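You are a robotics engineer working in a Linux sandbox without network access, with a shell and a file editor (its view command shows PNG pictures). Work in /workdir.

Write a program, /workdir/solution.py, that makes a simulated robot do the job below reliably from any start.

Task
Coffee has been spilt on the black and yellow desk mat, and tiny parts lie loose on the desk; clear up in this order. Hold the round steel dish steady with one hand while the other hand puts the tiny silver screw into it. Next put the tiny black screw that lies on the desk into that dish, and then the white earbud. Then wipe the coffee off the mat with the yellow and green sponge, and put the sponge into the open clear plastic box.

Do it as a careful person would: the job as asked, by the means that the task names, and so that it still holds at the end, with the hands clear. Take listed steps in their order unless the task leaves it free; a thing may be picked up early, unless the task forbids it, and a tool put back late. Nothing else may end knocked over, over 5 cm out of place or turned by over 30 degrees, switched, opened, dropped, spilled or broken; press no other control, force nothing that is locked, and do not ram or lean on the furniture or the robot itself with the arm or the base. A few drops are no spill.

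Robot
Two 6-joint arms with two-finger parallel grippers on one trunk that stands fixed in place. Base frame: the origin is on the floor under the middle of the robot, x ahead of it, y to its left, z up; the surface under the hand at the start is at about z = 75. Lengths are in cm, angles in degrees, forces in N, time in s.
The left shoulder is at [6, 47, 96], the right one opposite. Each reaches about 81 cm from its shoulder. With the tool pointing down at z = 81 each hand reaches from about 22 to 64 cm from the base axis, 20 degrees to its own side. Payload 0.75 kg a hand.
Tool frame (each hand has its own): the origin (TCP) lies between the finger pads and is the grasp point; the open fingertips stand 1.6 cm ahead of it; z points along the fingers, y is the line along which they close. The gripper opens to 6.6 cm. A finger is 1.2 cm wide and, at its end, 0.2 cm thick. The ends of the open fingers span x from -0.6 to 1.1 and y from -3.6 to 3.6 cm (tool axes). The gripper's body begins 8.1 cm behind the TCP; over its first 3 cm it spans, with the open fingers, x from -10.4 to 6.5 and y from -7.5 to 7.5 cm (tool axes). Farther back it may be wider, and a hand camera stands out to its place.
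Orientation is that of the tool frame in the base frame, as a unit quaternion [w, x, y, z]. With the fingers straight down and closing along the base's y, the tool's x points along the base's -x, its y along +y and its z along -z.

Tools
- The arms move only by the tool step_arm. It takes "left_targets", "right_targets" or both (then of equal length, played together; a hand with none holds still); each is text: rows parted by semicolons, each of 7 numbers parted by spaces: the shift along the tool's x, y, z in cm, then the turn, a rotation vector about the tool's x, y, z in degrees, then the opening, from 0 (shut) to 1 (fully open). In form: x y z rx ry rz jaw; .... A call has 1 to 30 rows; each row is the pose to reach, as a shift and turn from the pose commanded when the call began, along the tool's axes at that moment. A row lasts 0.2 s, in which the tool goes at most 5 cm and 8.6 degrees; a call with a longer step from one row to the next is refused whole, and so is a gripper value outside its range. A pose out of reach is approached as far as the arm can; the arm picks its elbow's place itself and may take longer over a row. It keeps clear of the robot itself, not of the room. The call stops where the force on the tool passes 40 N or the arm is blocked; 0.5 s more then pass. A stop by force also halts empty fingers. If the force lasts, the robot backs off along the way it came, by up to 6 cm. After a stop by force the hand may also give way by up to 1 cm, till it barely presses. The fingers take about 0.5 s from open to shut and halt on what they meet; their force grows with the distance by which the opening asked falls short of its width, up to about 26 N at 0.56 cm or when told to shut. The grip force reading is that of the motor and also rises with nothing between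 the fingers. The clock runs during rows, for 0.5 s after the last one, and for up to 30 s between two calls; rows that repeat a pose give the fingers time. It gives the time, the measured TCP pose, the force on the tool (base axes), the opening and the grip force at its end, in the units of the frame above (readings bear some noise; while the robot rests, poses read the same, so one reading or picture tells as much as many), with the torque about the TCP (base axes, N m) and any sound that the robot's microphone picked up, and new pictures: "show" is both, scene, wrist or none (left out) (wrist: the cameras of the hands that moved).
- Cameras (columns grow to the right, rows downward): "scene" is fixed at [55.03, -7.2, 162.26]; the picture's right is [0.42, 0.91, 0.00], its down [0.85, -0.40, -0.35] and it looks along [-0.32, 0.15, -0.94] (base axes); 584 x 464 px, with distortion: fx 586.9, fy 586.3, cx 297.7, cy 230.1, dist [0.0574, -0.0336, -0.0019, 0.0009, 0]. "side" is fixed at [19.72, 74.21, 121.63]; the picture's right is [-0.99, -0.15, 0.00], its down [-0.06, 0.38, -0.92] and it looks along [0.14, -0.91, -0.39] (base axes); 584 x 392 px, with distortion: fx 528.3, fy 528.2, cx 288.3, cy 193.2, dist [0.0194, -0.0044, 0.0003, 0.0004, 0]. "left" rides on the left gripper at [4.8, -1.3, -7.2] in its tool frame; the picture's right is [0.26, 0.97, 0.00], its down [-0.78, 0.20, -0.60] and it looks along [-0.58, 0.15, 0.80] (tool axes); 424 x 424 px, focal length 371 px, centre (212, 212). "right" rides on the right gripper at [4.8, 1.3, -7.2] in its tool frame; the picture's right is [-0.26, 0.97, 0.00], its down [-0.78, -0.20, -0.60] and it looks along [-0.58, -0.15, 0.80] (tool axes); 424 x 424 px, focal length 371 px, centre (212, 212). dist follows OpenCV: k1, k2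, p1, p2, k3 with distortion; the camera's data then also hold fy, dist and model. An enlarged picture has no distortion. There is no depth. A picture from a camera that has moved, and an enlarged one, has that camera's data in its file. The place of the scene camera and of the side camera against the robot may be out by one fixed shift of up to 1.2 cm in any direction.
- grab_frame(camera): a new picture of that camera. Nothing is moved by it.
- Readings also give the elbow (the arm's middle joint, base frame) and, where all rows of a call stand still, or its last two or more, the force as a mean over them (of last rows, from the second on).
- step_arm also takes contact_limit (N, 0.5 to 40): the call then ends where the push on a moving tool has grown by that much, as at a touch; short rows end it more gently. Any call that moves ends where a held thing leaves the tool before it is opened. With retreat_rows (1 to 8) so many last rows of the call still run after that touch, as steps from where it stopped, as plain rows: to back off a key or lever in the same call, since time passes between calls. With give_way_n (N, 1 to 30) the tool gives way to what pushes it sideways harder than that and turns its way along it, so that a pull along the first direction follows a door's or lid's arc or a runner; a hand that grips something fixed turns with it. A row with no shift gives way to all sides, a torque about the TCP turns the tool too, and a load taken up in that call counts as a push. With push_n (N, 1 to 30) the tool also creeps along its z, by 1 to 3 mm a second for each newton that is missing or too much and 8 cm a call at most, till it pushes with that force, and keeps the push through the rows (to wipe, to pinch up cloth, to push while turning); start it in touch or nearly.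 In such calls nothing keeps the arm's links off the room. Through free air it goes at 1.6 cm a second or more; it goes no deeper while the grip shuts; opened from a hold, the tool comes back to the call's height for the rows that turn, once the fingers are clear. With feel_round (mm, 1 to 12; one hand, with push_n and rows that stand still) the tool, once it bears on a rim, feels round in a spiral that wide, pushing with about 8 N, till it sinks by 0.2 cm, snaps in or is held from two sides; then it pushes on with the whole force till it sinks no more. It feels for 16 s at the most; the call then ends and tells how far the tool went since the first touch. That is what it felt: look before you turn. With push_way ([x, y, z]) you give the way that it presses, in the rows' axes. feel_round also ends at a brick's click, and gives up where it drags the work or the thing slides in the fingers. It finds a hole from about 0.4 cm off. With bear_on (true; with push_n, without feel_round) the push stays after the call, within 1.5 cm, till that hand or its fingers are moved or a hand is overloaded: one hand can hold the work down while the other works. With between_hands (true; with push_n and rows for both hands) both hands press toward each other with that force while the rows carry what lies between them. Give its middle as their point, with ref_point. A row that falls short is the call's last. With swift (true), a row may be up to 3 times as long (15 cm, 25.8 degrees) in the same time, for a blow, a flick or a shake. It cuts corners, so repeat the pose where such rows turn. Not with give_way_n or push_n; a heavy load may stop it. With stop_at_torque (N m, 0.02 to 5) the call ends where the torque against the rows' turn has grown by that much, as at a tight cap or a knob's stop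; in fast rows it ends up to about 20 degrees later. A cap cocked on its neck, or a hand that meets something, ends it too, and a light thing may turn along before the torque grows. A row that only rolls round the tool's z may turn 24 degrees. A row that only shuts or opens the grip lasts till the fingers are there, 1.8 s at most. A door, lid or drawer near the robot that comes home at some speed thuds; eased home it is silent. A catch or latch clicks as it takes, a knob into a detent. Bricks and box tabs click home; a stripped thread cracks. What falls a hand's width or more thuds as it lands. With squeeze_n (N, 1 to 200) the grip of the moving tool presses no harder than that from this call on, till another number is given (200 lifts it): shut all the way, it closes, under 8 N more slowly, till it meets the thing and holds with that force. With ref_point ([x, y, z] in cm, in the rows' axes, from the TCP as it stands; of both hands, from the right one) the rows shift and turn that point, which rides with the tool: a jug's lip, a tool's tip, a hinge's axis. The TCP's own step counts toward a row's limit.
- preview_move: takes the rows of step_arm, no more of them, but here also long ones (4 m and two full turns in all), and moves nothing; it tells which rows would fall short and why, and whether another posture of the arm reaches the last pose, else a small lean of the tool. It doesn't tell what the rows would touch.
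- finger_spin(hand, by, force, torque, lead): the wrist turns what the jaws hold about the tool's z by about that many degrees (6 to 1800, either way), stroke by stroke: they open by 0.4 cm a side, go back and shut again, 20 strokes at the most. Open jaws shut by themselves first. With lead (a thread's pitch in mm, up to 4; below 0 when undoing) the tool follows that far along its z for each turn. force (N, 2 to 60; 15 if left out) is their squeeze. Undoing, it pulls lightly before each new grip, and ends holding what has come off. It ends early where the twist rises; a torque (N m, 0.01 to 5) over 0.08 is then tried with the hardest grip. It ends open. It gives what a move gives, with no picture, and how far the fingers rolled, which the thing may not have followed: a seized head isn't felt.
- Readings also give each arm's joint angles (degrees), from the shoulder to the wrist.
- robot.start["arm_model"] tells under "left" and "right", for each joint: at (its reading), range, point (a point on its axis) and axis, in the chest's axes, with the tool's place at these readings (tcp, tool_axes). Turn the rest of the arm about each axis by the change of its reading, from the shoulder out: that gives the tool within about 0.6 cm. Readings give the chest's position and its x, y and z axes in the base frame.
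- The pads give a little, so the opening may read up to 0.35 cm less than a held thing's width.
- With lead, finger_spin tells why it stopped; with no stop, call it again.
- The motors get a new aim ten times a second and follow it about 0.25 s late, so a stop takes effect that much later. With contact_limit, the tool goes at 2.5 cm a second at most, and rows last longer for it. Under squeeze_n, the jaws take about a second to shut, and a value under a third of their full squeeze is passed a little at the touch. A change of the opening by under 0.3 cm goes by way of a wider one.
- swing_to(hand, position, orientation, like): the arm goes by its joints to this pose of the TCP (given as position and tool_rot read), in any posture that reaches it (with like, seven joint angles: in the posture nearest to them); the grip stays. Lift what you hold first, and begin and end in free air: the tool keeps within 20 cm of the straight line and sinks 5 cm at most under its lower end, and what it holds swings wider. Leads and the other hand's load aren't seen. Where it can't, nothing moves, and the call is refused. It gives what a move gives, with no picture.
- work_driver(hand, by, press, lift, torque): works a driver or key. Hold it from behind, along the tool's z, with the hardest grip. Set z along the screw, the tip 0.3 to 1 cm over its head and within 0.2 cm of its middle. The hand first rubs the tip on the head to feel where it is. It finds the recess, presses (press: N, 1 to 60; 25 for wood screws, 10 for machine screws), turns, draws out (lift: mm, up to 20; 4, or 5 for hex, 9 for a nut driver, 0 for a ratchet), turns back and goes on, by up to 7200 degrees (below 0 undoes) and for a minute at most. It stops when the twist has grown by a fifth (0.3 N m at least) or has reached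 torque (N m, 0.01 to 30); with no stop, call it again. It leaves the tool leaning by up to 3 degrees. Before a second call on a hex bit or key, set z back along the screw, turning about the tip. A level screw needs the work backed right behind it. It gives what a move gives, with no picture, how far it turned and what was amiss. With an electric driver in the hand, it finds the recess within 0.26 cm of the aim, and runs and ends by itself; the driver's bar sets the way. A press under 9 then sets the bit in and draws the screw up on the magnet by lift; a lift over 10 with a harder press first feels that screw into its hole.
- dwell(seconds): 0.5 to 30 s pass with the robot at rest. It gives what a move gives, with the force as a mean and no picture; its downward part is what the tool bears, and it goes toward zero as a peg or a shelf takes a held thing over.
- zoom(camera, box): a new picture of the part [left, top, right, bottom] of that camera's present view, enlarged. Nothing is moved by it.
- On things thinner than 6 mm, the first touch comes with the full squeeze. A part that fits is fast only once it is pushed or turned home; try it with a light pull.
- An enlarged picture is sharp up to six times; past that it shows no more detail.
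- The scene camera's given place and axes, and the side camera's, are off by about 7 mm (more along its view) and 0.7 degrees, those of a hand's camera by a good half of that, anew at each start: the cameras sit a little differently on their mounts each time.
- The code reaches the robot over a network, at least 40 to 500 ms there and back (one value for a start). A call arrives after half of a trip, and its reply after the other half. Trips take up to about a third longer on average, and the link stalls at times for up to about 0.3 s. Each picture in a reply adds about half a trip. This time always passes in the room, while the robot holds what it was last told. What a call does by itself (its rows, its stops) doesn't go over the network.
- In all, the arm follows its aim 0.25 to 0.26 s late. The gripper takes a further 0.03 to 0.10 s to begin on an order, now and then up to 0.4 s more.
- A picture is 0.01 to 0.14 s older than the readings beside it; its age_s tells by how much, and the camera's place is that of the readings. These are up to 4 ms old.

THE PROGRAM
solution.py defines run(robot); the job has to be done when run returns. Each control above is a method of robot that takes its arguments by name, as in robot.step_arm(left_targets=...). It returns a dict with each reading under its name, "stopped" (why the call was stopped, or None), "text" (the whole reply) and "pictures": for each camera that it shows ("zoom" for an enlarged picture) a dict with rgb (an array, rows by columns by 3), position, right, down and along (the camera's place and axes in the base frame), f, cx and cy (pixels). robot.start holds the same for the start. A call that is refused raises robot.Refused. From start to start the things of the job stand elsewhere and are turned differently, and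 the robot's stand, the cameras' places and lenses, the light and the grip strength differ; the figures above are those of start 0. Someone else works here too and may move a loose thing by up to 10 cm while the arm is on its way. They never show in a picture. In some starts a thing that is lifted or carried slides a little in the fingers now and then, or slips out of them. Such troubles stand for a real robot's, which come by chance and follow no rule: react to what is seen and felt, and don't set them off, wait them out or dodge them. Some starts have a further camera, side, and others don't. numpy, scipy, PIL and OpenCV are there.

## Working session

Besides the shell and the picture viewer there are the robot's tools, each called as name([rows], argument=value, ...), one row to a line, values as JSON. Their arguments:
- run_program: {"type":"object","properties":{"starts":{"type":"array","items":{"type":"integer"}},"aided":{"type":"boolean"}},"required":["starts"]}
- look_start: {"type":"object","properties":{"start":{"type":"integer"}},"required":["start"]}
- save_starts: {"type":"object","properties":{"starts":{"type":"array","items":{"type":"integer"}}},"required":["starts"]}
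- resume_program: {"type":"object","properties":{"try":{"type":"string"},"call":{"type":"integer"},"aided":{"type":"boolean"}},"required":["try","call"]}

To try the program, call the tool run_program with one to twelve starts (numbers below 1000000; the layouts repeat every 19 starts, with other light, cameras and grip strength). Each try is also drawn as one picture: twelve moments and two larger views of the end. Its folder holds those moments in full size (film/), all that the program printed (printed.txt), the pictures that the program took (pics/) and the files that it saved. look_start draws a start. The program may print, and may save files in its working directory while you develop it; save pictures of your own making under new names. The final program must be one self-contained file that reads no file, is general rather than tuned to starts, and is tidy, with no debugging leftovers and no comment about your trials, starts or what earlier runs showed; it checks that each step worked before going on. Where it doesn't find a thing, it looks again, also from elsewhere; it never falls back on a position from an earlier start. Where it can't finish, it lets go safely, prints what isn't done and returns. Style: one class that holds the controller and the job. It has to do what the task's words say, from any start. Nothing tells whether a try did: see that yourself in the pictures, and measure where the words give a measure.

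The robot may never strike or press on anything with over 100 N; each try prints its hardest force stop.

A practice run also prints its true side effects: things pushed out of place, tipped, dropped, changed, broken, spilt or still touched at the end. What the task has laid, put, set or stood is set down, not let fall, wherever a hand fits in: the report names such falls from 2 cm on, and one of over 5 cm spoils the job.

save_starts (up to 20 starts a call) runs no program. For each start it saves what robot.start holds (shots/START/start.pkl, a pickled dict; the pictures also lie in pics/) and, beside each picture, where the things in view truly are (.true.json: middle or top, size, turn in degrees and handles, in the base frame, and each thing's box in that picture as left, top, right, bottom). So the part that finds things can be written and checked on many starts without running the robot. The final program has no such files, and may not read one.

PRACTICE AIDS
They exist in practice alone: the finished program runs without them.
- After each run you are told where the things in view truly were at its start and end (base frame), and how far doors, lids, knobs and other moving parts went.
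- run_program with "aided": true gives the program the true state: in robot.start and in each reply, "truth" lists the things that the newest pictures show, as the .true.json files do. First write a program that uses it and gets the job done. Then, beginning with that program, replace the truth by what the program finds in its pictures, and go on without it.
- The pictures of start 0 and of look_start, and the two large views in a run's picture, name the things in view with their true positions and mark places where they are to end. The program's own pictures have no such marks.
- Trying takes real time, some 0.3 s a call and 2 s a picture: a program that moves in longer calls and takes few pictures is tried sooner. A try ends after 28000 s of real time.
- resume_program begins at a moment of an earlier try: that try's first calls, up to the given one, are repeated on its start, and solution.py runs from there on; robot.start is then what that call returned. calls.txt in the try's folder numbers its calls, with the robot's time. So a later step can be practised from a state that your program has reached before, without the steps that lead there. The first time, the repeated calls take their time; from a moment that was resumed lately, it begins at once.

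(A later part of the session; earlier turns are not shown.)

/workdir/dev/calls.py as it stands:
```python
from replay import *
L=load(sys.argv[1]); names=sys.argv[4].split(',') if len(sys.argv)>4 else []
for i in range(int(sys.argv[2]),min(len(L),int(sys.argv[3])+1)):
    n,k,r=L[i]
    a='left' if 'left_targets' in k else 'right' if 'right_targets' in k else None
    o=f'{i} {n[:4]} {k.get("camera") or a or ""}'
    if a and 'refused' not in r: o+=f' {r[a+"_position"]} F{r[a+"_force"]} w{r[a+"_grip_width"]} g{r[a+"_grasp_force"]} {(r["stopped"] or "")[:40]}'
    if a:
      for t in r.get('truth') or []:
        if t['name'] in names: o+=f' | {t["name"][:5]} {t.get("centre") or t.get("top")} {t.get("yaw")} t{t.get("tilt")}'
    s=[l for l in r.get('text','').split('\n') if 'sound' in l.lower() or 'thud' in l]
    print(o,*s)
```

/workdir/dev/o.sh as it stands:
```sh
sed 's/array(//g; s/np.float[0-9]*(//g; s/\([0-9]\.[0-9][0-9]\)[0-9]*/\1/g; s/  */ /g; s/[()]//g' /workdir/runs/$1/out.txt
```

run_program(starts=[574532,118818,853657,752516,126614,126292,105933,338986,835157,297762,696313,545286], aided=true)

```text
start 574532: the program ran to its end; ended at 375 s after 174 calls; force stops 0; side effects: none; picture: runs/043_start574532/film.png
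truly, at the start (base frame, cm): steel parts dish middle [41.0, -4.0, 77.1], turned -90.0 degrees; case screw middle [35.2, 6.9, 75.3], turned -30.0 degrees; parts dish top [41.0, -4.0, 76.4], turned -90.0 degrees; case screw middle [42.9, 8.7, 75.3], turned 175.0 degrees; earbud middle [43.2, -19.1, 76.1], turned -99.0 degrees; sponge middle [36.2, 13.1, 76.6]; screw tub top [50.0, 11.0, 75.4], turned -90.0 degrees; parts box middle [50.0, 11.0, 78.0], turned -90.0 degrees; soldering iron middle [62.2, -7.8, 78.8], turned -90.0 degrees; opened home computer middle [45.3, 51.0, 78.9], turned -37.0 degrees; soldering station switch middle [68.7, 4.6, 82.0], turned to -0.0 degrees (shut 0.0, open 44.0); iron stand middle [62.2, -8.3, 77.3], turned -90.0 degrees; temperature dial middle [68.8, 6.6, 78.1], turned to 0.0 degrees (shut 0.0, open 270.0); iron cord middle [69.7, 15.1, 75.5]; circuit board middle [60.6, -23.2, 76.0], turned -86.0 degrees; soldering station middle [76.0, 8.8, 79.9], turned -90.0 degrees
truly, at the end (base frame, cm): steel parts dish middle [41.3, -3.8, 77.1], turned -95.0 degrees; case screw middle [40.9, -4.8, 76.6], turned -93.0 degrees; parts dish top [41.3, -3.8, 76.4], turned -95.0 degrees; case screw middle [38.5, -1.6, 76.7], turned 151.0 degrees; earbud middle [39.1, -5.9, 77.5], turned -98.0 degrees; sponge middle [50.0, 10.1, 77.0]; screw tub top [50.0, 11.0, 75.4], turned -90.0 degrees; opened home computer middle [45.3, 51.0, 78.9], turned -37.0 degrees; desk mat middle [49.9, 65.0, 75.1], turned -90.0 degrees; memory chip middle [57.9, -48.9, 75.3], turned -102.0 degrees; memory chip middle [58.4, -43.8, 75.3], turned -66.0 degrees; solder wick middle [59.4, -38.6, 75.4], turned -115.0 degrees; memory chip middle [62.2, -46.2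, 75.3], turned -128.0 degrees; circuit board middle [60.6, -32.2, 76.0], turned -114.0 degrees
truly, parts that move: soldering station switch turns from 0 (shut) to 44 (open) degrees: -0 at the start, -0 to -0 on the way, -0 at the end; temperature dial turns from 0 (shut) to 270 (open) degrees: 0 at the start, 0 to 0 on the way, 0 at the end; right key slides from 0 (shut) to 4 (open) mm: -0 at the start, -0 to -0 on the way, -0 at the end; down key slides from 0 (shut) to 4 (open) mm: -0 at the start, -0 to -0 on the way, -0 at the end; left key slides from 0 (shut) to 4 (open) mm: -0 at the start, -0 to -0 on the way, -0 at the end; end key slides from 0 (shut) to 4 (open) mm: -0 at the start, -0 to -0 on the way, -0 at the end; fume fan switch turns from 0 (shut) to 44 (open) degrees: -0 at the start, -0 to -0 on the way, -0 at the end; second ctrl key slides from 0 (shut) to 4 (open) mm: -0 at the start, -0 to -0 on the way, -0 at the end

start 118818: the program ran to its end; ended at 439 s after 174 calls; force stops 0; side effects: none; picture: runs/043_start118818/film.png
truly, at the start (base frame, cm): steel parts dish middle [41.0, -4.0, 77.1], turned -90.0 degrees; case screw middle [37.3, 7.3, 75.3], turned -98.0 degrees; parts dish top [41.0, -4.0, 76.4], turned -90.0 degrees; case screw middle [40.5, 5.6, 75.3], turned -10.0 degrees; earbud middle [41.3, -19.5, 76.1], turned 106.0 degrees; sponge middle [36.5, 13.1, 76.6]; screw tub top [50.0, 11.0, 75.4], turned -90.0 degrees; parts box middle [50.0, 11.0, 78.0], turned -90.0 degrees; video adapter cover middle [34.3, 42.9, 77.6], turned -37.0 degrees; opened home computer middle [45.3, 51.0, 78.9], turned -37.0 degrees; soldering station switch middle [68.7, 4.6, 82.0], turned to -0.0 degrees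 (shut 0.0, open 44.0); temperature dial middle [68.8, 6.6, 78.1], turned to 0.0 degrees (shut 0.0, open 270.0); iron cord middle [69.7, 15.1, 75.5]; soldering iron middle [62.2, -7.8, 78.8], turned -90.0 degrees
truly, at the end (base frame, cm): steel parts dish middle [40.9, -4.0, 77.1], turned -89.0 degrees; case screw middle [41.8, -4.2, 76.7], turned -33.0 degrees; parts dish top [40.9, -4.0, 76.4], turned -89.0 degrees; case screw middle [38.8, -4.0, 76.7], turned -36.0 degrees; earbud middle [42.7, -2.4, 77.5], turned 106.0 degrees; sponge middle [50.0, 10.7, 77.0]; screw tub top [50.0, 11.0, 75.4], turned -90.0 degrees; video adapter cover middle [34.3, 42.9, 77.6], turned -37.0 degrees; opened home computer middle [45.3, 51.0, 78.9], turned -37.0 degrees; desk mat middle [49.9, 65.0, 75.1], turned -90.0 degrees; memory chip middle [57.9, -48.9, 75.3], turned -102.0 degrees; memory chip middle [58.4, -43.8, 75.3], turned -66.0 degrees; solder wick middle [59.4, -38.6, 75.4], turned -115.0 degrees; memory chip middle [62.2, -46.2, 75.3], turned -128.0 degrees
truly, parts that move: soldering station switch turns from 0 (shut) to 44 (open) degrees: -0 at the start, -0 to -0 on the way, -0 at the end; temperature dial turns from 0 (shut) to 270 (open) degrees: 0 at the start, 0 to 0 on the way, 0 at the end; right key slides from 0 (shut) to 4 (open) mm: -0 at the start, -0 to -0 on the way, -0 at the end; down key slides from 0 (shut) to 4 (open) mm: -0 at the start, -0 to -0 on the way, -0 at the end; left key slides from 0 (shut) to 4 (open) mm: -0 at the start, -0 to -0 on the way, -0 at the end; computer select key slides from 0 (shut) to 4 (open) mm: -0 at the start, -0 to -0 on the way, -0 at the end

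start 853657: the program ran to its end; ended at 374 s after 174 calls; force stops 0; side effects: none; picture: runs/043_start853657/film.png
truly, at the start (base frame, cm): steel parts dish middle [39.4, -7.8, 77.1], turned 160.0 degrees; case screw middle [38.7, 6.8, 75.3], turned 47.0 degrees; parts dish top [39.4, -7.8, 76.4], turned 160.0 degrees; case screw middle [32.3, 7.8, 75.3], turned -134.0 degrees; earbud middle [38.2, -20.1, 76.1], turned -75.0 degrees; sponge middle [37.3, 14.7, 76.6]; screw tub top [50.0, 11.0, 75.4], turned -90.0 degrees; parts box middle [50.0, 11.0, 78.0], turned -90.0 degrees; video adapter cover middle [34.3, 42.9, 77.6], turned -37.0 degrees; opened home computer middle [45.3, 51.0, 78.9], turned -37.0 degrees; soldering station switch middle [68.7, 4.6, 82.0], turned to -0.0 degrees (shut 0.0, open 44.0); soldering iron middle [62.2, -7.8, 78.8], turned -90.0 degrees; temperature dial middle [68.8, 6.6, 78.1], turned to 0.0 degrees (shut 0.0, open 270.0); iron cord middle [69.7, 15.1, 75.5]
truly, at the end (base frame, cm): steel parts dish middle [39.7, -8.0, 77.1], turned 156.0 degrees; case screw middle [39.0, -7.4, 76.7], turned 136.0 degrees; parts dish top [39.7, -8.0, 76.4], turned 156.0 degrees; case screw middle [40.7, -10.2, 76.7], turned -134.0 degrees; earbud middle [37.2, -9.7, 77.5], turned -75.0 degrees; sponge middle [50.0, 10.1, 77.0]; screw tub top [50.0, 11.0, 75.4], turned -90.0 degrees; video adapter cover middle [34.3, 42.9, 77.6], turned -37.0 degrees; opened home computer middle [45.3, 51.0, 78.9], turned -37.0 degrees; desk mat middle [49.9, 65.0, 75.1], turned -90.0 degrees; memory chip middle [57.9, -48.9, 75.3], turned -102.0 degrees; memory chip middle [58.4, -43.8, 75.3], turned -66.0 degrees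; solder wick middle [59.4, -38.6, 75.4], turned -115.0 degrees; memory chip middle [62.2, -46.2, 75.3], turned -128.0 degrees
truly, parts that move: soldering station switch turns from 0 (shut) to 44 (open) degrees: -0 at the start, -0 to -0 on the way, -0 at the end; temperature dial turns from 0 (shut) to 270 (open) degrees: 0 at the start, 0 to 0 on the way, 0 at the end; right key slides from 0 (shut) to 4 (open) mm: -0 at the start, -0 to -0 on the way, -0 at the end; down key slides from 0 (shut) to 4 (open) mm: -0 at the start, -0 to -0 on the way, -0 at the end; left key slides from 0 (shut) to 4 (open) mm: -0 at the start, -0 to -0 on the way, -0 at the end

start 752516: the program ran to its end; ended at 536 s after 238 calls; force stops 0; side effects: none; picture: runs/043_start752516/film.png
truly, at the start (base frame, cm): steel parts dish middle [41.0, -4.0, 77.1], turned -90.0 degrees; case screw middle [31.7, 4.6, 75.3], turned -114.0 degrees; parts dish top [41.0, -4.0, 76.4], turned -90.0 degrees; case screw middle [38.4, 5.6, 75.3], turned -122.0 degrees; earbud middle [37.6, -14.8, 76.1], turned 36.0 degrees; sponge middle [39.2, 13.9, 76.6]; screw tub top [50.0, 11.0, 75.4], turned -90.0 degrees; video adapter cover middle [34.3, 42.9, 77.6], turned -37.0 degrees; parts box middle [50.0, 11.0, 78.0], turned -90.0 degrees; opened home computer middle [45.3, 51.0, 78.9], turned -37.0 degrees; soldering iron middle [62.2, -7.8, 78.8], turned -90.0 degrees; soldering station switch middle [68.7, 4.6, 82.0], turned to -0.0 degrees (shut 0.0, open 44.0); iron cord middle [69.7, 15.1, 75.5]; right key middle [73.7, 32.5, 77.6], slid to -0.0 (shut 0.0, open 0.4); temperature dial middle [68.8, 6.6, 78.1], turned to 0.0 degrees (shut 0.0, open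 270.0); iron stand middle [62.2, -8.3, 77.3], turned -90.0 degrees
truly, at the end (base frame, cm): steel parts dish middle [46.0, -7.4, 77.1], turned -87.0 degrees; case screw middle [44.2, -7.5, 76.7], turned -14.0 degrees; parts dish top [46.0, -7.4, 76.4], turned -87.0 degrees; case screw middle [45.6, -8.3, 76.7], turned -120.0 degrees; earbud middle [48.0, -5.5, 77.5], turned 39.0 degrees; sponge middle [50.0, 10.1, 77.0]; screw tub top [49.9, 10.9, 75.4], turned -89.0 degrees; video adapter cover middle [34.3, 42.9, 77.6], turned -37.0 degrees; opened home computer middle [45.3, 51.0, 78.9], turned -37.0 degrees; desk mat middle [49.9, 65.0, 75.1], turned -90.0 degrees; memory chip middle [57.9, -48.9, 75.3], turned -102.0 degrees; memory chip middle [58.4, -43.8, 75.3], turned -66.0 degrees; solder wick middle [59.4, -38.6, 75.4], turned -115.0 degrees; memory chip middle [62.2, -46.2, 75.3], turned -128.0 degrees; circuit board middle [60.6, -32.2, 76.0], turned -114.0 degrees
truly, parts that move: soldering station switch turns from 0 (shut) to 44 (open) degrees: -0 at the start, -0 to -0 on the way, -0 at the end; right key slides from 0 (shut) to 4 (open) mm: -0 at the start, -0 to -0 on the way, -0 at the end; temperature dial turns from 0 (shut) to 270 (open) degrees: 0 at the start, 0 to 0 on the way, 0 at the end; down key slides from 0 (shut) to 4 (open) mm: -0 at the start, -0 to -0 on the way, -0 at the end; left key slides from 0 (shut) to 4 (open) mm: -0 at the start, -0 to -0 on the way, -0 at the end; fan rotor turns from 0 (shut) to 360 (open) degrees: 0 at the start, 0 to 0 on the way, 0 at the end

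start 126614: the program ran to its end; ended at 412 s after 175 calls; force stops 0; side effects: none; picture: runs/043_start126614/film.png
truly, at the start (base frame, cm): steel parts dish middle [46.0, -9.0, 77.1], turned -90.0 degrees; case screw middle [36.3, -9.9, 75.3], turned 143.0 degrees; parts dish top [46.0, -9.0, 76.4], turned -90.0 degrees; case screw middle [43.8, 1.9, 75.3], turned 76.0 degrees; earbud middle [49.2, -35.2, 76.1], turned -88.0 degrees; sponge middle [43.2, 8.1, 76.6]; screw tub top [55.0, 6.0, 75.4], turned -90.0 degrees; parts box middle [55.0, 6.0, 78.0], turned -90.0 degrees; video adapter cover middle [39.3, 37.9, 77.6], turned -37.0 degrees
truly, at the end (base frame, cm): steel parts dish middle [46.0, -9.1, 77.1], turned -91.0 degrees; case screw middle [45.2, -8.7, 76.7], turned 152.0 degrees; parts dish top [46.0, -9.1, 76.4], turned -91.0 degrees; case screw middle [46.7, -5.7, 76.7], turned 48.0 degrees; earbud middle [44.0, -10.9, 77.5], turned -93.0 degrees; sponge middle [54.8, 5.3, 77.0]; screw tub top [54.9, 6.0, 75.4], turned -90.0 degrees; video adapter cover middle [39.3, 37.9, 77.6], turned -37.0 degrees; opened home computer middle [50.3, 46.0, 78.9], turned -37.0 degrees; desk mat middle [54.9, 60.0, 75.1], turned -90.0 degrees; memory chip middle [62.9, -53.9, 75.3], turned -102.0 degrees; memory chip middle [63.4, -48.8, 75.3], turned -66.0 degrees
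truly, parts that move: right key slides from 0 (shut) to 4 (open) mm: -0 at the start, -0 to -0 on the way, -0 at the end; down key slides from 0 (shut) to 4 (open) mm: -0 at the start, -0 to -0 on the way, -0 at the end; left key slides from 0 (shut) to 4 (open) mm: -0 at the start, -0 to -0 on the way, -0 at the end; second ctrl key slides from 0 (shut) to 4 (open) mm: -0 at the start, -0 to -0 on the way, -0 at the end; end key slides from 0 (shut) to 4 (open) mm: -0 at the start, -0 to -0 on the way, -0 at the end; soldering station switch turns from 0 (shut) to 44 (open) degrees: -0 at the start, -0 to -0 on the way, -0 at the end; temperature dial turns from 0 (shut) to 270 (open) degrees: 0 at the start, 0 to 0 on the way, 0 at the end

start 126292: the program ran to its end; ended at 618 s after 297 calls; force stops 1, the hardest at 40 N; side effects: none; picture: runs/043_start126292/film.png
truly, at the start (base frame, cm): steel parts dish middle [41.0, -4.0, 77.1], turned -90.0 degrees; case screw middle [33.2, 5.5, 75.3], turned -43.0 degrees; parts dish top [41.0, -4.0, 76.4], turned -90.0 degrees; case screw middle [43.1, 7.8, 75.3], turned 28.0 degrees; earbud middle [33.2, -16.2, 76.1], turned 139.0 degrees; sponge middle [34.8, 13.7, 76.6]; screw tub top [50.0, 11.0, 75.4], turned -90.0 degrees; parts box middle [50.0, 11.0, 78.0], turned -90.0 degrees; soldering iron middle [62.2, -7.8, 78.8], turned -90.0 degrees; iron stand middle [62.2, -8.2, 77.3], turned -90.0 degrees; circuit board middle [60.6, -23.2, 76.0], turned -86.0 degrees; video adapter cover middle [34.3, 42.9, 77.6], turned -37.0 degrees; soldering station switch middle [68.7, 4.6, 82.0], turned to -0.0 degrees (shut 0.0, open 44.0); temperature dial middle [68.8, 6.6, 78.1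], turned to 0.0 degrees (shut 0.0, open 270.0); circuit board middle [60.6, -32.2, 76.0], turned -114.0 degrees; opened home computer middle [45.3, 51.0, 78.9], turned -37.0 degrees
truly, at the end (base frame, cm): steel parts dish middle [39.0, -9.4, 77.1], turned -96.0 degrees; case screw middle [38.7, -9.7, 76.7], turned -43.0 degrees; parts dish top [39.0, -9.4, 76.4], turned -96.0 degrees; case screw middle [37.3, -9.0, 76.6], turned -39.0 degrees; earbud middle [36.8, -11.7, 77.5], turned 130.0 degrees; sponge middle [49.9, 10.6, 77.0]; screw tub top [50.0, 11.0, 75.4], turned -90.0 degrees; opened home computer middle [45.3, 51.0, 78.9], turned -37.0 degrees; desk mat middle [49.9, 65.0, 75.1], turned -90.0 degrees; memory chip middle [57.9, -48.9, 75.3], turned -102.0 degrees; memory chip middle [58.4, -43.8, 75.3], turned -66.0 degrees; solder wick middle [59.5, -38.5, 75.4], turned -115.0 degrees; memory chip middle [62.2, -46.2, 75.3], turned -128.0 degrees
truly, parts that move: soldering station switch turns from 0 (shut) to 44 (open) degrees: -0 at the start, -0 to -0 on the way, -0 at the end; temperature dial turns from 0 (shut) to 270 (open) degrees: 0 at the start, 0 to 0 on the way, 0 at the end; right key slides from 0 (shut) to 4 (open) mm: -0 at the start, -0 to -0 on the way, -0 at the end; down key slides from 0 (shut) to 4 (open) mm: -0 at the start, -0 to -0 on the way, -0 at the end; left key slides from 0 (shut) to 4 (open) mm: -0 at the start, -0 to -0 on the way, -0 at the end; second ctrl key slides from 0 (shut) to 4 (open) mm: -0 at the start, -0 to -0 on the way, -0 at the end; fume fan switch turns from 0 (shut) to 44 (open) degrees: -0 at the start, -0 to -0 on the way, -0 at the end; end key slides from 0 (shut) to 4 (open) mm: -0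 at the start, -0 to -0 on the way, -0 at the end

start 105933: the program ran to its end; ended at 372 s after 174 calls; force stops 0; side effects: none; picture: runs/043_start105933/film.png
truly, at the start (base frame, cm): steel parts dish middle [41.0, -4.0, 77.1], turned -90.0 degrees; case screw middle [31.4, 3.6, 75.3], turned -51.0 degrees; parts dish top [41.0, -4.0, 76.4], turned -90.0 degrees; case screw middle [43.3, 5.8, 75.3], turned -31.0 degrees; earbud middle [39.6, -19.0, 76.1], turned 117.0 degrees; sponge middle [35.0, 13.1, 76.6]; screw tub top [50.0, 11.0, 75.4], turned -90.0 degrees; parts box middle [50.0, 11.0, 78.0], turned -90.0 degrees; soldering iron middle [62.2, -7.8, 78.8], turned -90.0 degrees; opened home computer middle [45.3, 51.0, 78.9], turned -37.0 degrees; iron stand middle [62.2, -8.3, 77.3], turned -90.0 degrees; circuit board middle [60.6, -23.2, 76.0], turned -86.0 degrees; soldering station switch middle [68.7, 4.6, 82.0], turned to -0.0 degrees (shut 0.0, open 44.0); temperature dial middle [68.8, 6.6, 78.1], turned to 0.0 degrees (shut 0.0, open 270.0); iron cord middle [69.7, 15.1, 75.5]; circuit board middle [60.6, -32.2, 76.0], turned -114.0 degrees
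truly, at the end (base frame, cm): steel parts dish middle [40.8, -4.0, 77.1], turned -89.0 degrees; case screw middle [41.2, -4.5, 76.7], turned -46.0 degrees; parts dish top [40.8, -4.0, 76.4], turned -89.0 degrees; case screw middle [41.1, -1.5, 76.7], turned -60.0 degrees; earbud middle [39.0, -6.0, 77.5], turned 116.0 degrees; sponge middle [50.0, 10.4, 77.0]; screw tub top [50.0, 11.0, 75.4], turned -90.0 degrees; opened home computer middle [45.3, 51.0, 78.9], turned -37.0 degrees; desk mat middle [49.9, 65.0, 75.1], turned -90.0 degrees; memory chip middle [57.9, -48.9, 75.3], turned -102.0 degrees; memory chip middle [58.4, -43.8, 75.3], turned -66.0 degrees; solder wick middle [59.4, -38.6, 75.4], turned -115.0 degrees; memory chip middle [62.2, -46.2, 75.3], turned -128.0 degrees
truly, parts that move: soldering station switch turns from 0 (shut) to 44 (open) degrees: -0 at the start, -0 to -0 on the way, -0 at the end; temperature dial turns from 0 (shut) to 270 (open) degrees: 0 at the start, 0 to 0 on the way, 0 at the end; right key slides from 0 (shut) to 4 (open) mm: -0 at the start, -0 to -0 on the way, -0 at the end; down key slides from 0 (shut) to 4 (open) mm: -0 at the start, -0 to -0 on the way, -0 at the end; left key slides from 0 (shut) to 4 (open) mm: -0 at the start, -0 to -0 on the way, -0 at the end

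start 338986: the program ran to its end; ended at 789 s after 321 calls; force stops 0; side effects: none; picture: runs/043_start338986/film.png
truly, at the start (base frame, cm): steel parts dish middle [43.9, -9.6, 77.1], turned -146.0 degrees; case screw middle [38.4, 7.6, 75.3], turned -45.0 degrees; parts dish top [43.9, -9.6, 76.4], turned -146.0 degrees; case screw middle [34.7, 5.3, 75.3], turned 81.0 degrees; earbud middle [34.9, -25.6, 76.1], turned -151.0 degrees; sponge middle [35.1, 14.2, 76.6]; screw tub top [50.0, 11.0, 75.4], turned -90.0 degrees; parts box middle [50.0, 11.0, 78.0], turned -90.0 degrees; video adapter cover middle [34.3, 42.9, 77.6], turned -37.0 degrees; soldering iron middle [62.2, -7.8, 78.8], turned -90.0 degrees; circuit board middle [60.6, -23.2, 76.0], turned -86.0 degrees; iron stand middle [62.2, -8.3, 77.3], turned -90.0 degrees; soldering station switch middle [68.7, 4.6, 82.0], turned to -0.0 degrees (shut 0.0, open 44.0); temperature dial middle [68.8, 6.6, 78.1], turned to 0.0 degrees (shut 0.0, open 270.0); opened home computer middle [45.3, 51.0, 78.9], turned -37.0 degrees; circuit board middle [60.6, -32.2, 76.0], turned -114.0 degrees
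truly, at the end (base frame, cm): steel parts dish middle [40.0, -18.8, 77.1], turned -154.0 degrees; case screw middle [40.2, -19.1, 76.7], turned -43.0 degrees; parts dish top [40.0, -18.8, 76.4], turned -154.0 degrees; case screw middle [42.2, -20.1, 76.7], turned 48.0 degrees; earbud middle [38.0, -20.6, 77.5], turned -152.0 degrees; sponge middle [50.1, 10.2, 77.0]; screw tub top [50.0, 11.0, 75.4], turned -90.0 degrees; video adapter cover middle [34.3, 42.9, 77.6], turned -37.0 degrees; opened home computer middle [45.3, 51.0, 78.9], turned -37.0 degrees; desk mat middle [49.9, 65.0, 75.1], turned -90.0 degrees; memory chip middle [57.9, -48.9, 75.3], turned -102.0 degrees; memory chip middle [58.4, -43.8, 75.3], turned -66.0 degrees; solder wick middle [59.4, -38.6, 75.4], turned -115.0 degrees; memory chip middle [62.2, -46.2, 75.3], turned -128.0 degrees; circuit board middle [60.6, -32.2, 76.0], turned -114.0 degrees
truly, parts that move: soldering station switch turns from 0 (shut) to 44 (open) degrees: -0 at the start, -0 to -0 on the way, -0 at the end; temperature dial turns from 0 (shut) to 270 (open) degrees: 0 at the start, 0 to 0 on the way, 0 at the end; right key slides from 0 (shut) to 4 (open) mm: -0 at the start, -0 to -0 on the way, -0 at the end; down key slides from 0 (shut) to 4 (open) mm: -0 at the start, -0 to -0 on the way, -0 at the end; left key slides from 0 (shut) to 4 (open) mm: -0 at the start, -0 to -0 on the way, -0 at the end; end key slides from 0 (shut) to 4 (open) mm: -0 at the start, -0 to -0 on the way, -0 at the end

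start 835157: the program ran to its end; ended at 597 s after 244 calls; force stops 0; side effects: none; picture: runs/043_start835157/film.png
truly, at the start (base frame, cm): steel parts dish middle [46.0, 1.0, 77.1], turned -90.0 degrees; case screw middle [35.8, 7.3, 75.3], turned -40.0 degrees; parts dish top [46.0, 1.0, 76.4], turned -90.0 degrees; case screw middle [35.7, 4.8, 75.3], turned -11.0 degrees; earbud middle [37.5, -11.4, 76.1], turned -120.0 degrees; sponge middle [43.4, 19.4, 76.6]; screw tub top [55.0, 16.0, 75.4], turned -90.0 degrees; parts box middle [55.0, 16.0, 78.0], turned -90.0 degrees; circuit board middle [65.6, -18.2, 76.0], turned -86.0 degrees; soldering iron middle [67.2, -2.8, 78.8], turned -90.0 degrees; iron stand middle [67.2, -3.2, 77.3], turned -90.0 degrees; circuit board middle [65.6, -27.2, 76.0], turned -114.0 degrees; video adapter cover middle [39.3, 47.9, 77.6], turned -37.0 degrees
truly, at the end (base frame, cm): steel parts dish middle [45.8, -6.0, 77.1], turned -96.0 degrees; case screw middle [46.1, -6.5, 76.7], turned -40.0 degrees; parts dish top [45.8, -6.0, 76.4], turned -96.0 degrees; case screw middle [44.2, -4.6, 76.7], turned -39.0 degrees; earbud middle [43.4, -8.0, 77.5], turned -120.0 degrees; sponge middle [55.0, 15.2, 77.0]; screw tub top [55.0, 16.0, 75.4], turned -90.0 degrees; video adapter cover middle [39.3, 47.9, 77.6], turned -37.0 degrees; opened home computer middle [50.3, 56.0, 78.9], turned -37.0 degrees; memory chip middle [62.9, -43.9, 75.3], turned -102.0 degrees; desk mat middle [54.9, 70.0, 75.1], turned -90.0 degrees; memory chip middle [63.4, -38.8, 75.3], turned -66.0 degrees
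truly, parts that move: soldering station switch turns from 0 (shut) to 44 (open) degrees: -0 at the start, -0 to -0 on the way, -0 at the end; temperature dial turns from 0 (shut) to 270 (open) degrees: 0 at the start, 0 to 0 on the way, 0 at the end; right key slides from 0 (shut) to 4 (open) mm: -0 at the start, -0 to -0 on the way, -0 at the end; down key slides from 0 (shut) to 4 (open) mm: -0 at the start, -0 to -0 on the way, -0 at the end; left key slides from 0 (shut) to 4 (open) mm: -0 at the start, -0 to -0 on the way, -0 at the end; second ctrl key slides from 0 (shut) to 4 (open) mm: -0 at the start, -0 to -0 on the way, -0 at the end

start 297762: the program ran to its end; ended at 412 s after 173 calls; force stops 0; side effects: none; picture: runs/043_start297762/film.png
truly, at the start (base frame, cm): steel parts dish middle [41.0, -4.0, 77.1], turned -90.0 degrees; case screw middle [39.7, 8.5, 75.3], turned 59.0 degrees; parts dish top [41.0, -4.0, 76.4], turned -90.0 degrees; case screw middle [32.3, 6.0, 75.3], turned -5.0 degrees; earbud middle [34.9, -26.7, 76.1], turned 64.0 degrees; sponge middle [38.9, 15.2, 76.6]; screw tub top [50.0, 11.0, 75.4], turned -90.0 degrees; parts box middle [50.0, 11.0, 78.0], turned -90.0 degrees; video adapter cover middle [34.3, 42.9, 77.6], turned -37.0 degrees; opened home computer middle [45.3, 51.0, 78.9], turned -37.0 degrees
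truly, at the end (base frame, cm): steel parts dish middle [41.0, -4.1, 77.1], turned -90.0 degrees; case screw middle [40.9, -3.6, 76.7], turned 126.0 degrees; parts dish top [41.0, -4.1, 76.4], turned -90.0 degrees; case screw middle [39.7, -2.8, 76.7], turned -35.0 degrees; earbud middle [38.9, -6.1, 77.5], turned 64.0 degrees; sponge middle [50.0, 10.5, 77.0]; screw tub top [50.0, 11.0, 75.4], turned -90.0 degrees; video adapter cover middle [34.3, 42.9, 77.6], turned -37.0 degrees; opened home computer middle [45.3, 51.0, 78.9], turned -37.0 degrees; desk mat middle [49.9, 65.0, 75.1], turned -90.0 degrees; memory chip middle [57.9, -48.9, 75.3], turned -102.0 degrees; memory chip middle [58.4, -43.8, 75.3], turned -66.0 degrees; solder wick middle [59.4, -38.6, 75.4], turned -115.0 degrees; memory chip middle [62.2, -46.2, 75.3], turned -128.0 degrees; circuit board middle [60.6, -32.2, 76.0], turned -114.0 degrees
truly, parts that move: soldering station switch turns from 0 (shut) to 44 (open) degrees: -0 at the start, -0 to -0 on the way, -0 at the end; right key slides from 0 (shut) to 4 (open) mm: -0 at the start, -0 to -0 on the way, -0 at the end; temperature dial turns from 0 (shut) to 270 (open) degrees: 0 at the start, 0 to 0 on the way, 0 at the end; down key slides from 0 (shut) to 4 (open) mm: -0 at the start, -0 to -0 on the way, -0 at the end; left key slides from 0 (shut) to 4 (open) mm: -0 at the start, -0 to -0 on the way, -0 at the end

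start 696313: the program ran to its end; ended at 369 s after 174 calls; force stops 0; side effects: none; picture: runs/043_start696313/film.png
truly, at the start (base frame, cm): steel parts dish middle [45.0, -12.1, 77.1], turned -92.0 degrees; case screw middle [41.7, -1.5, 75.3], turned 115.0 degrees; parts dish top [45.0, -12.1, 76.4], turned -92.0 degrees; case screw middle [44.4, 8.4, 75.3], turned -78.0 degrees; earbud middle [38.0, -25.0, 76.1], turned -45.0 degrees; sponge middle [43.8, 15.7, 76.6]; screw tub top [55.0, 11.0, 75.4], turned -90.0 degrees; video adapter cover middle [39.3, 42.9, 77.6], turned -37.0 degrees; parts box middle [55.0, 11.0, 78.0], turned -90.0 degrees; opened home computer middle [50.3, 51.0, 78.9], turned -37.0 degrees; soldering iron middle [67.2, -7.8, 78.8], turned -90.0 degrees; soldering station switch middle [73.7, 4.6, 82.0], turned to -0.0 degrees (shut 0.0, open 44.0); iron cord middle [74.7, 15.1, 75.5]; circuit board middle [65.6, -23.2, 76.0], turned -86.0 degrees; iron stand middle [67.2, -8.3, 77.3], turned -90.0 degrees; temperature dial middle [73.8, 6.6, 78.1], turned to 0.0 degrees (shut 0.0, open 270.0)
truly, at the end (base frame, cm): steel parts dish middle [45.3, -12.2, 77.1], turned -95.0 degrees; case screw middle [44.6, -11.8, 76.7], turned 158.0 degrees; parts dish top [45.3, -12.2, 76.4], turned -95.0 degrees; case screw middle [43.1, -12.5, 76.7], turned -41.0 degrees; earbud middle [46.9, -10.4, 77.5], turned -46.0 degrees; sponge middle [55.0, 10.6, 77.0]; screw tub top [55.0, 11.0, 75.4], turned -90.0 degrees; video adapter cover middle [39.3, 42.9, 77.6], turned -37.0 degrees; opened home computer middle [50.3, 51.0, 78.9], turned -37.0 degrees; desk mat middle [54.9, 65.0, 75.1], turned -90.0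 degrees; memory chip middle [62.9, -48.9, 75.3], turned -102.0 degrees; memory chip middle [63.4, -43.8, 75.3], turned -66.0 degrees
truly, parts that move: soldering station switch turns from 0 (shut) to 44 (open) degrees: -0 at the start, -0 to -0 on the way, -0 at the end; temperature dial turns from 0 (shut) to 270 (open) degrees: 0 at the start, 0 to 0 on the way, 0 at the end; right key slides from 0 (shut) to 4 (open) mm: -0 at the start, -0 to -0 on the way, -0 at the end; down key slides from 0 (shut) to 4 (open) mm: -0 at the start, -0 to -0 on the way, -0 at the end; left key slides from 0 (shut) to 4 (open) mm: -0 at the start, -0 to -0 on the way, -0 at the end

start 545286: the program ran to its end; ended at 371 s after 174 calls; force stops 0; side effects: none; picture: runs/043_start545286/film.png
truly, at the start (base frame, cm): steel parts dish middle [45.6, -8.4, 77.1], turned -106.0 degrees; case screw middle [36.7, 10.9, 75.3], turned -149.0 degrees; parts dish top [45.6, -8.4, 76.4], turned -106.0 degrees; case screw middle [43.2, 11.6, 75.3], turned 24.0 degrees; earbud middle [32.1, -13.3, 76.1], turned 22.0 degrees; sponge middle [38.9, 19.6, 76.6]; screw tub top [50.0, 16.0, 75.4], turned -90.0 degrees; parts box middle [50.0, 16.0, 78.0], turned -90.0 degrees; video adapter cover middle [34.3, 47.9, 77.6], turned -37.0 degrees; opened home computer middle [45.3, 56.0, 78.9], turned -37.0 degrees; circuit board middle [60.6, -18.2, 76.0], turned -86.0 degrees; soldering iron middle [62.2, -2.8, 78.8], turned -90.0 degrees; iron stand middle [62.2, -3.3, 77.3], turned -90.0 degrees; circuit board middle [60.6, -27.2, 76.0], turned -114.0 degrees; soldering station switch middle [68.7, 9.6, 82.0], turned to -0.0 degrees (shut 0.0, open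 44.0); circuit board middle [68.4, -19.6, 76.0], turned -59.0 degrees
truly, at the end (base frame, cm): steel parts dish middle [45.1, -8.5, 77.1], turned -102.0 degrees; case screw middle [45.1, -7.8, 76.7], turned 162.0 degrees; parts dish top [45.1, -8.5, 76.4], turned -102.0 degrees; case screw middle [46.1, -6.1, 76.7], turned -39.0 degrees; earbud middle [43.9, -10.3, 77.5], turned 23.0 degrees; sponge middle [49.9, 15.8, 77.0]; screw tub top [50.0, 16.0, 75.4], turned -90.0 degrees; video adapter cover middle [34.3, 47.9, 77.6], turned -37.0 degrees; opened home computer middle [45.3, 56.0, 78.9], turned -37.0 degrees; memory chip middle [57.9, -43.9, 75.3], turned -102.0 degrees; memory chip middle [58.4, -38.8, 75.3], turned -66.0 degrees; desk mat middle [49.9, 70.0, 75.1], turned -90.0 degrees; memory chip middle [62.2, -41.2, 75.3], turned -128.0 degrees; solder wick middle [59.4, -33.6, 75.4], turned -115.0 degrees; copy socket lever middle [66.7, -55.4, 80.4], turned to 0.0 degrees (shut 0.0, open 80.0)
truly, parts that move: soldering station switch turns from 0 (shut) to 44 (open) degrees: -0 at the start, -0 to -0 on the way, -0 at the end; temperature dial turns from 0 (shut) to 270 (open) degrees: 0 at the start, 0 to 0 on the way, 0 at the end; right key slides from 0 (shut) to 4 (open) mm: -0 at the start, -0 to -0 on the way, -0 at the end; copy socket lever turns from 0 (shut) to 80 (open) degrees: 0 at the start, 0 to 0 on the way, 0 at the end
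```

```bash
cd /workdir/dev; grep -E "Setback|Not done" ../runs/043_*/out.txt | cut -c9-170; sh o.sh 043_start126292 | cut -c1-220 | grep -B7 "force on"
```

```text
043_start126292/out.txt:[64] Setback: the dish has been moved
043_start126292/out.txt:[183] Setback: the earbud is not in sight
043_start338986/out.txt:[64] Setback: the dish has been moved
043_start338986/out.txt:[136] Setback: the dish had to be slid within reach
043_start752516/out.txt:[65] Setback: the dish has been moved
043_start835157/out.txt:[67] Setback: the fingers missed the rim of the dish
```

```bash
cd /workdir/dev; sh o.sh 043_start126292 | cut -c1-250 | awk '/plan earbud/{f=1} f' | head -24; python3 calls.py 043_start126292 0 300 | grep -i "stopped" ; python3 calls.py 043_start126292 172 183 earbud; sh o.sh 043_start835157 | cut -c1-250 | head -9;  python3 calls.py 043_start835157 60 70 'steel parts dish'
```

```text
[241] plan earbud right [ 33.07 -15.99 75.47 -12. -8. 40. ] 4.4 [ 37.1 -11.08 76.75 0. 0. 40. ] None 1.3
[241] watch [ 31.99 3.38 93.71 -6.84 18.79 -70. ]
[246] follow dish [-0.04, 0.01], 0, 0.77
[247] seen [0.3 , 0.14], 0, 0.80, 0.0
[250] gripped [ 0. 0.18 -0. -0.11 -0.72 0.44] 2.38 10.7
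[251] carry [ 32.36 -16.43 81.37 -12.29 -9.54 40.32] 2.38 10.6 None
[252] carry [ 36.94 -11.23 80.32 0.25 0.35 40.26] 2.38 11.0 None
[254] follow dish [ 0.05, -0.14], 3, 0.61
[255] carry [ 37.05 -11.12 77.96 0.03 0.23 39.66] 2.38 11.0 None
[256] carry [ 37.03 -11.07 76.96 0.14 0.17 40.23] 2.28 11.0 None
[261] follow dish [-0. , -0.04], 2, 0.73
[262] clutter 3.52 8.88
[263] follow dish [-0. , -0.04], 2, 0.73
[264] watch [ 36.92 -1.53 100.73 -3.47 -19.7 80. ]
[268] seen [0.06, 0.11], 0, 0.87, 0.0
[268] room 1.04 0.95
[274] carry [ 35.09 12.31 78.9 0.01 0.07 -119.25] 3.46 6.7 None
[275] carry [38.76 23.5 79.04 -0.36 0.58 -0.29] 3.37 6.7 None
[276] carry [38.73 23.66 77.36 0.2 -0.01 0.3 ] 3.37 6.9 None
[277] carry [38.96 23.51 76.38 -0.38 0.09 -0.04] 3.43 9.2 None
[278] carry [39.2 29.18 76.78 -0.95 0.86 0.09] 3.4 8.5 None
[279] carry [39.21 23.87 76.34 -0.37 -0.25 0.19] 3.4 8.3 None
[280] carry [39.17 29.21 76.8 -1.07 0.62 0.21] 3.4 8.2 None
[281] carry [39.15 23.83 76.29 -0.15 -0.02 0.54] 3.43 8.7 None
164 step left [42.64, 7.54, 76.64] F[-5.6, 8.4, 0.5] w0.53 g20.3 stopped in row 20 (left hand): the force
172 step left [36.23, -6.36, 84.02] F[13.4, -24.4, -4.4] w1.52 g0.0  | earbu [33.2, -16.2, 76.1] 139.0 t0
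173 step left [32.93, 18.48, 96.75] F[9.2, -10.4, -0.6] w1.52 g0.0  | earbu [33.2, -16.2, 76.1] 139.0 t0
174 step left [28.8, 48.02, 103.07] F[2.2, -2.8, -8.3] w1.52 g0.1  | earbu [33.2, -16.2, 76.1] 139.0 t0
175 step right [27.96, -48.6, 103.17] F[11.2, 0.4, 4.1] w6.53 g0.0  | earbu [33.2, -16.2, 76.1] 139.0 t0
176 zoom scene
177 zoom scene
178 zoom scene
179 zoom scene
180 zoom scene
181 zoom scene
182 zoom scene
183 zoom scene
[58] chart {'dish': [45.56, 0.64], 2, 0.73, 'box': [54.64, 15.6 ], 90, 0.63, 'sponge': [43.09, 19.14], 88, 0.88, 'earbud': [ 36.94, -11.7 ], 0, 3.38, 'black screw': [35.27, 4.53], 172, 5.02, 'silver screw': [35.45, 7.03], 139, 6.01} [42.79, 31.19], 1
[59] follow dish [ 0. , -0.02], 0, 0.74
[60] plan silver screw left [ 35.09 7.33 75.06 -4. 4. -40.51] 2.0 [ 45.56 0.64 77.3 -7. 28. -40.51] [ 45.56 -6.27 78.06 0. -20. 0. ] 1.7
[64] follow dish [-0.49, -7.22], -1, 0.52
[67] dish [ 0.02 0.12 0.12 -0.08 -0.42 -0.04] 0.0 0.1
[67] Setback: the fingers missed the rim of the dish
[67] 
[125] chart {'dish': [45. , -6.41], 1, 0.75, 'box': [54.64, 15.63], 90, 0.64, 'sponge': [43.09, 19.13], 88, 0.88, 'earbud': [ 36.89, -11.67], 0, 2.95, 'black screw': [35.34, 4.5 ], 170, 4.75, 'silver screw': [35.48, 7.01], 139, 5.96} [42.77, 31.17], 
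[126] follow dish [-0.02, -0.02], 0, 0.74
60 zoom scene
61 step right [46.02, -7.78, 87.53] F[-16.0, -13.7, 0.4] w2.61 g0.0  | steel [46.0, 1.0, 77.1] -90.0 t0
62 step right [46.2, -7.6, 83.37] F[-2.7, -2.1, 4.0] w2.61 g0.1  | steel [45.5, -6.0, 77.1] -92.0 t0
63 zoom scene
64 grab right
65 step right [46.25, -6.73, 81.27] F[-14.7, -12.9, 3.5] w2.61 g0.0  | steel [45.5, -6.0, 77.1] -92.0 t0
66 step right [46.29, -6.1, 79.86] F[-14.9, -12.9, 4.6] w2.61 g0.1  | steel [45.5, -6.0, 77.1] -92.0 t0
67 step right [46.3, -6.04, 79.91] F[4.7, 3.2, -1.7] w0.0 g0.1  | steel [45.5, -6.0, 77.1] -92.0 t0
68 step right [46.28, -7.56, 84.11] F[17.0, 15.0, -6.8] w0.0 g0.1  | steel [45.5, -6.0, 77.1] -92.0 t0
69 step right [29.16, -47.62, 103.64] F[12.0, 0.5, 4.0] w0.0 g0.1  | steel [45.5, -6.0, 77.1] -92.0 t0
70 step left [31.4, 31.49, 99.97] F[-9.7, 6.1, -3.3] w6.61 g0.0  | steel [45.5, -6.0, 77.1] -92.0 t0
```

```bash
cd /workdir; ls; wc -l src/*.py; ls runs 2>/dev/null | tail -5
```

```text
cache
dev
pics
runs
shots
solution.py
src
start0
view
   54 src/a_head.py
  199 src/b_geometry.py
  172 src/c_views.py
  276 src/d_find.py
  256 src/m_job.py
  499 src/n_steps.py
 1456 total
043_start574532
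043_start696313
043_start752516
043_start835157
043_start853657
```

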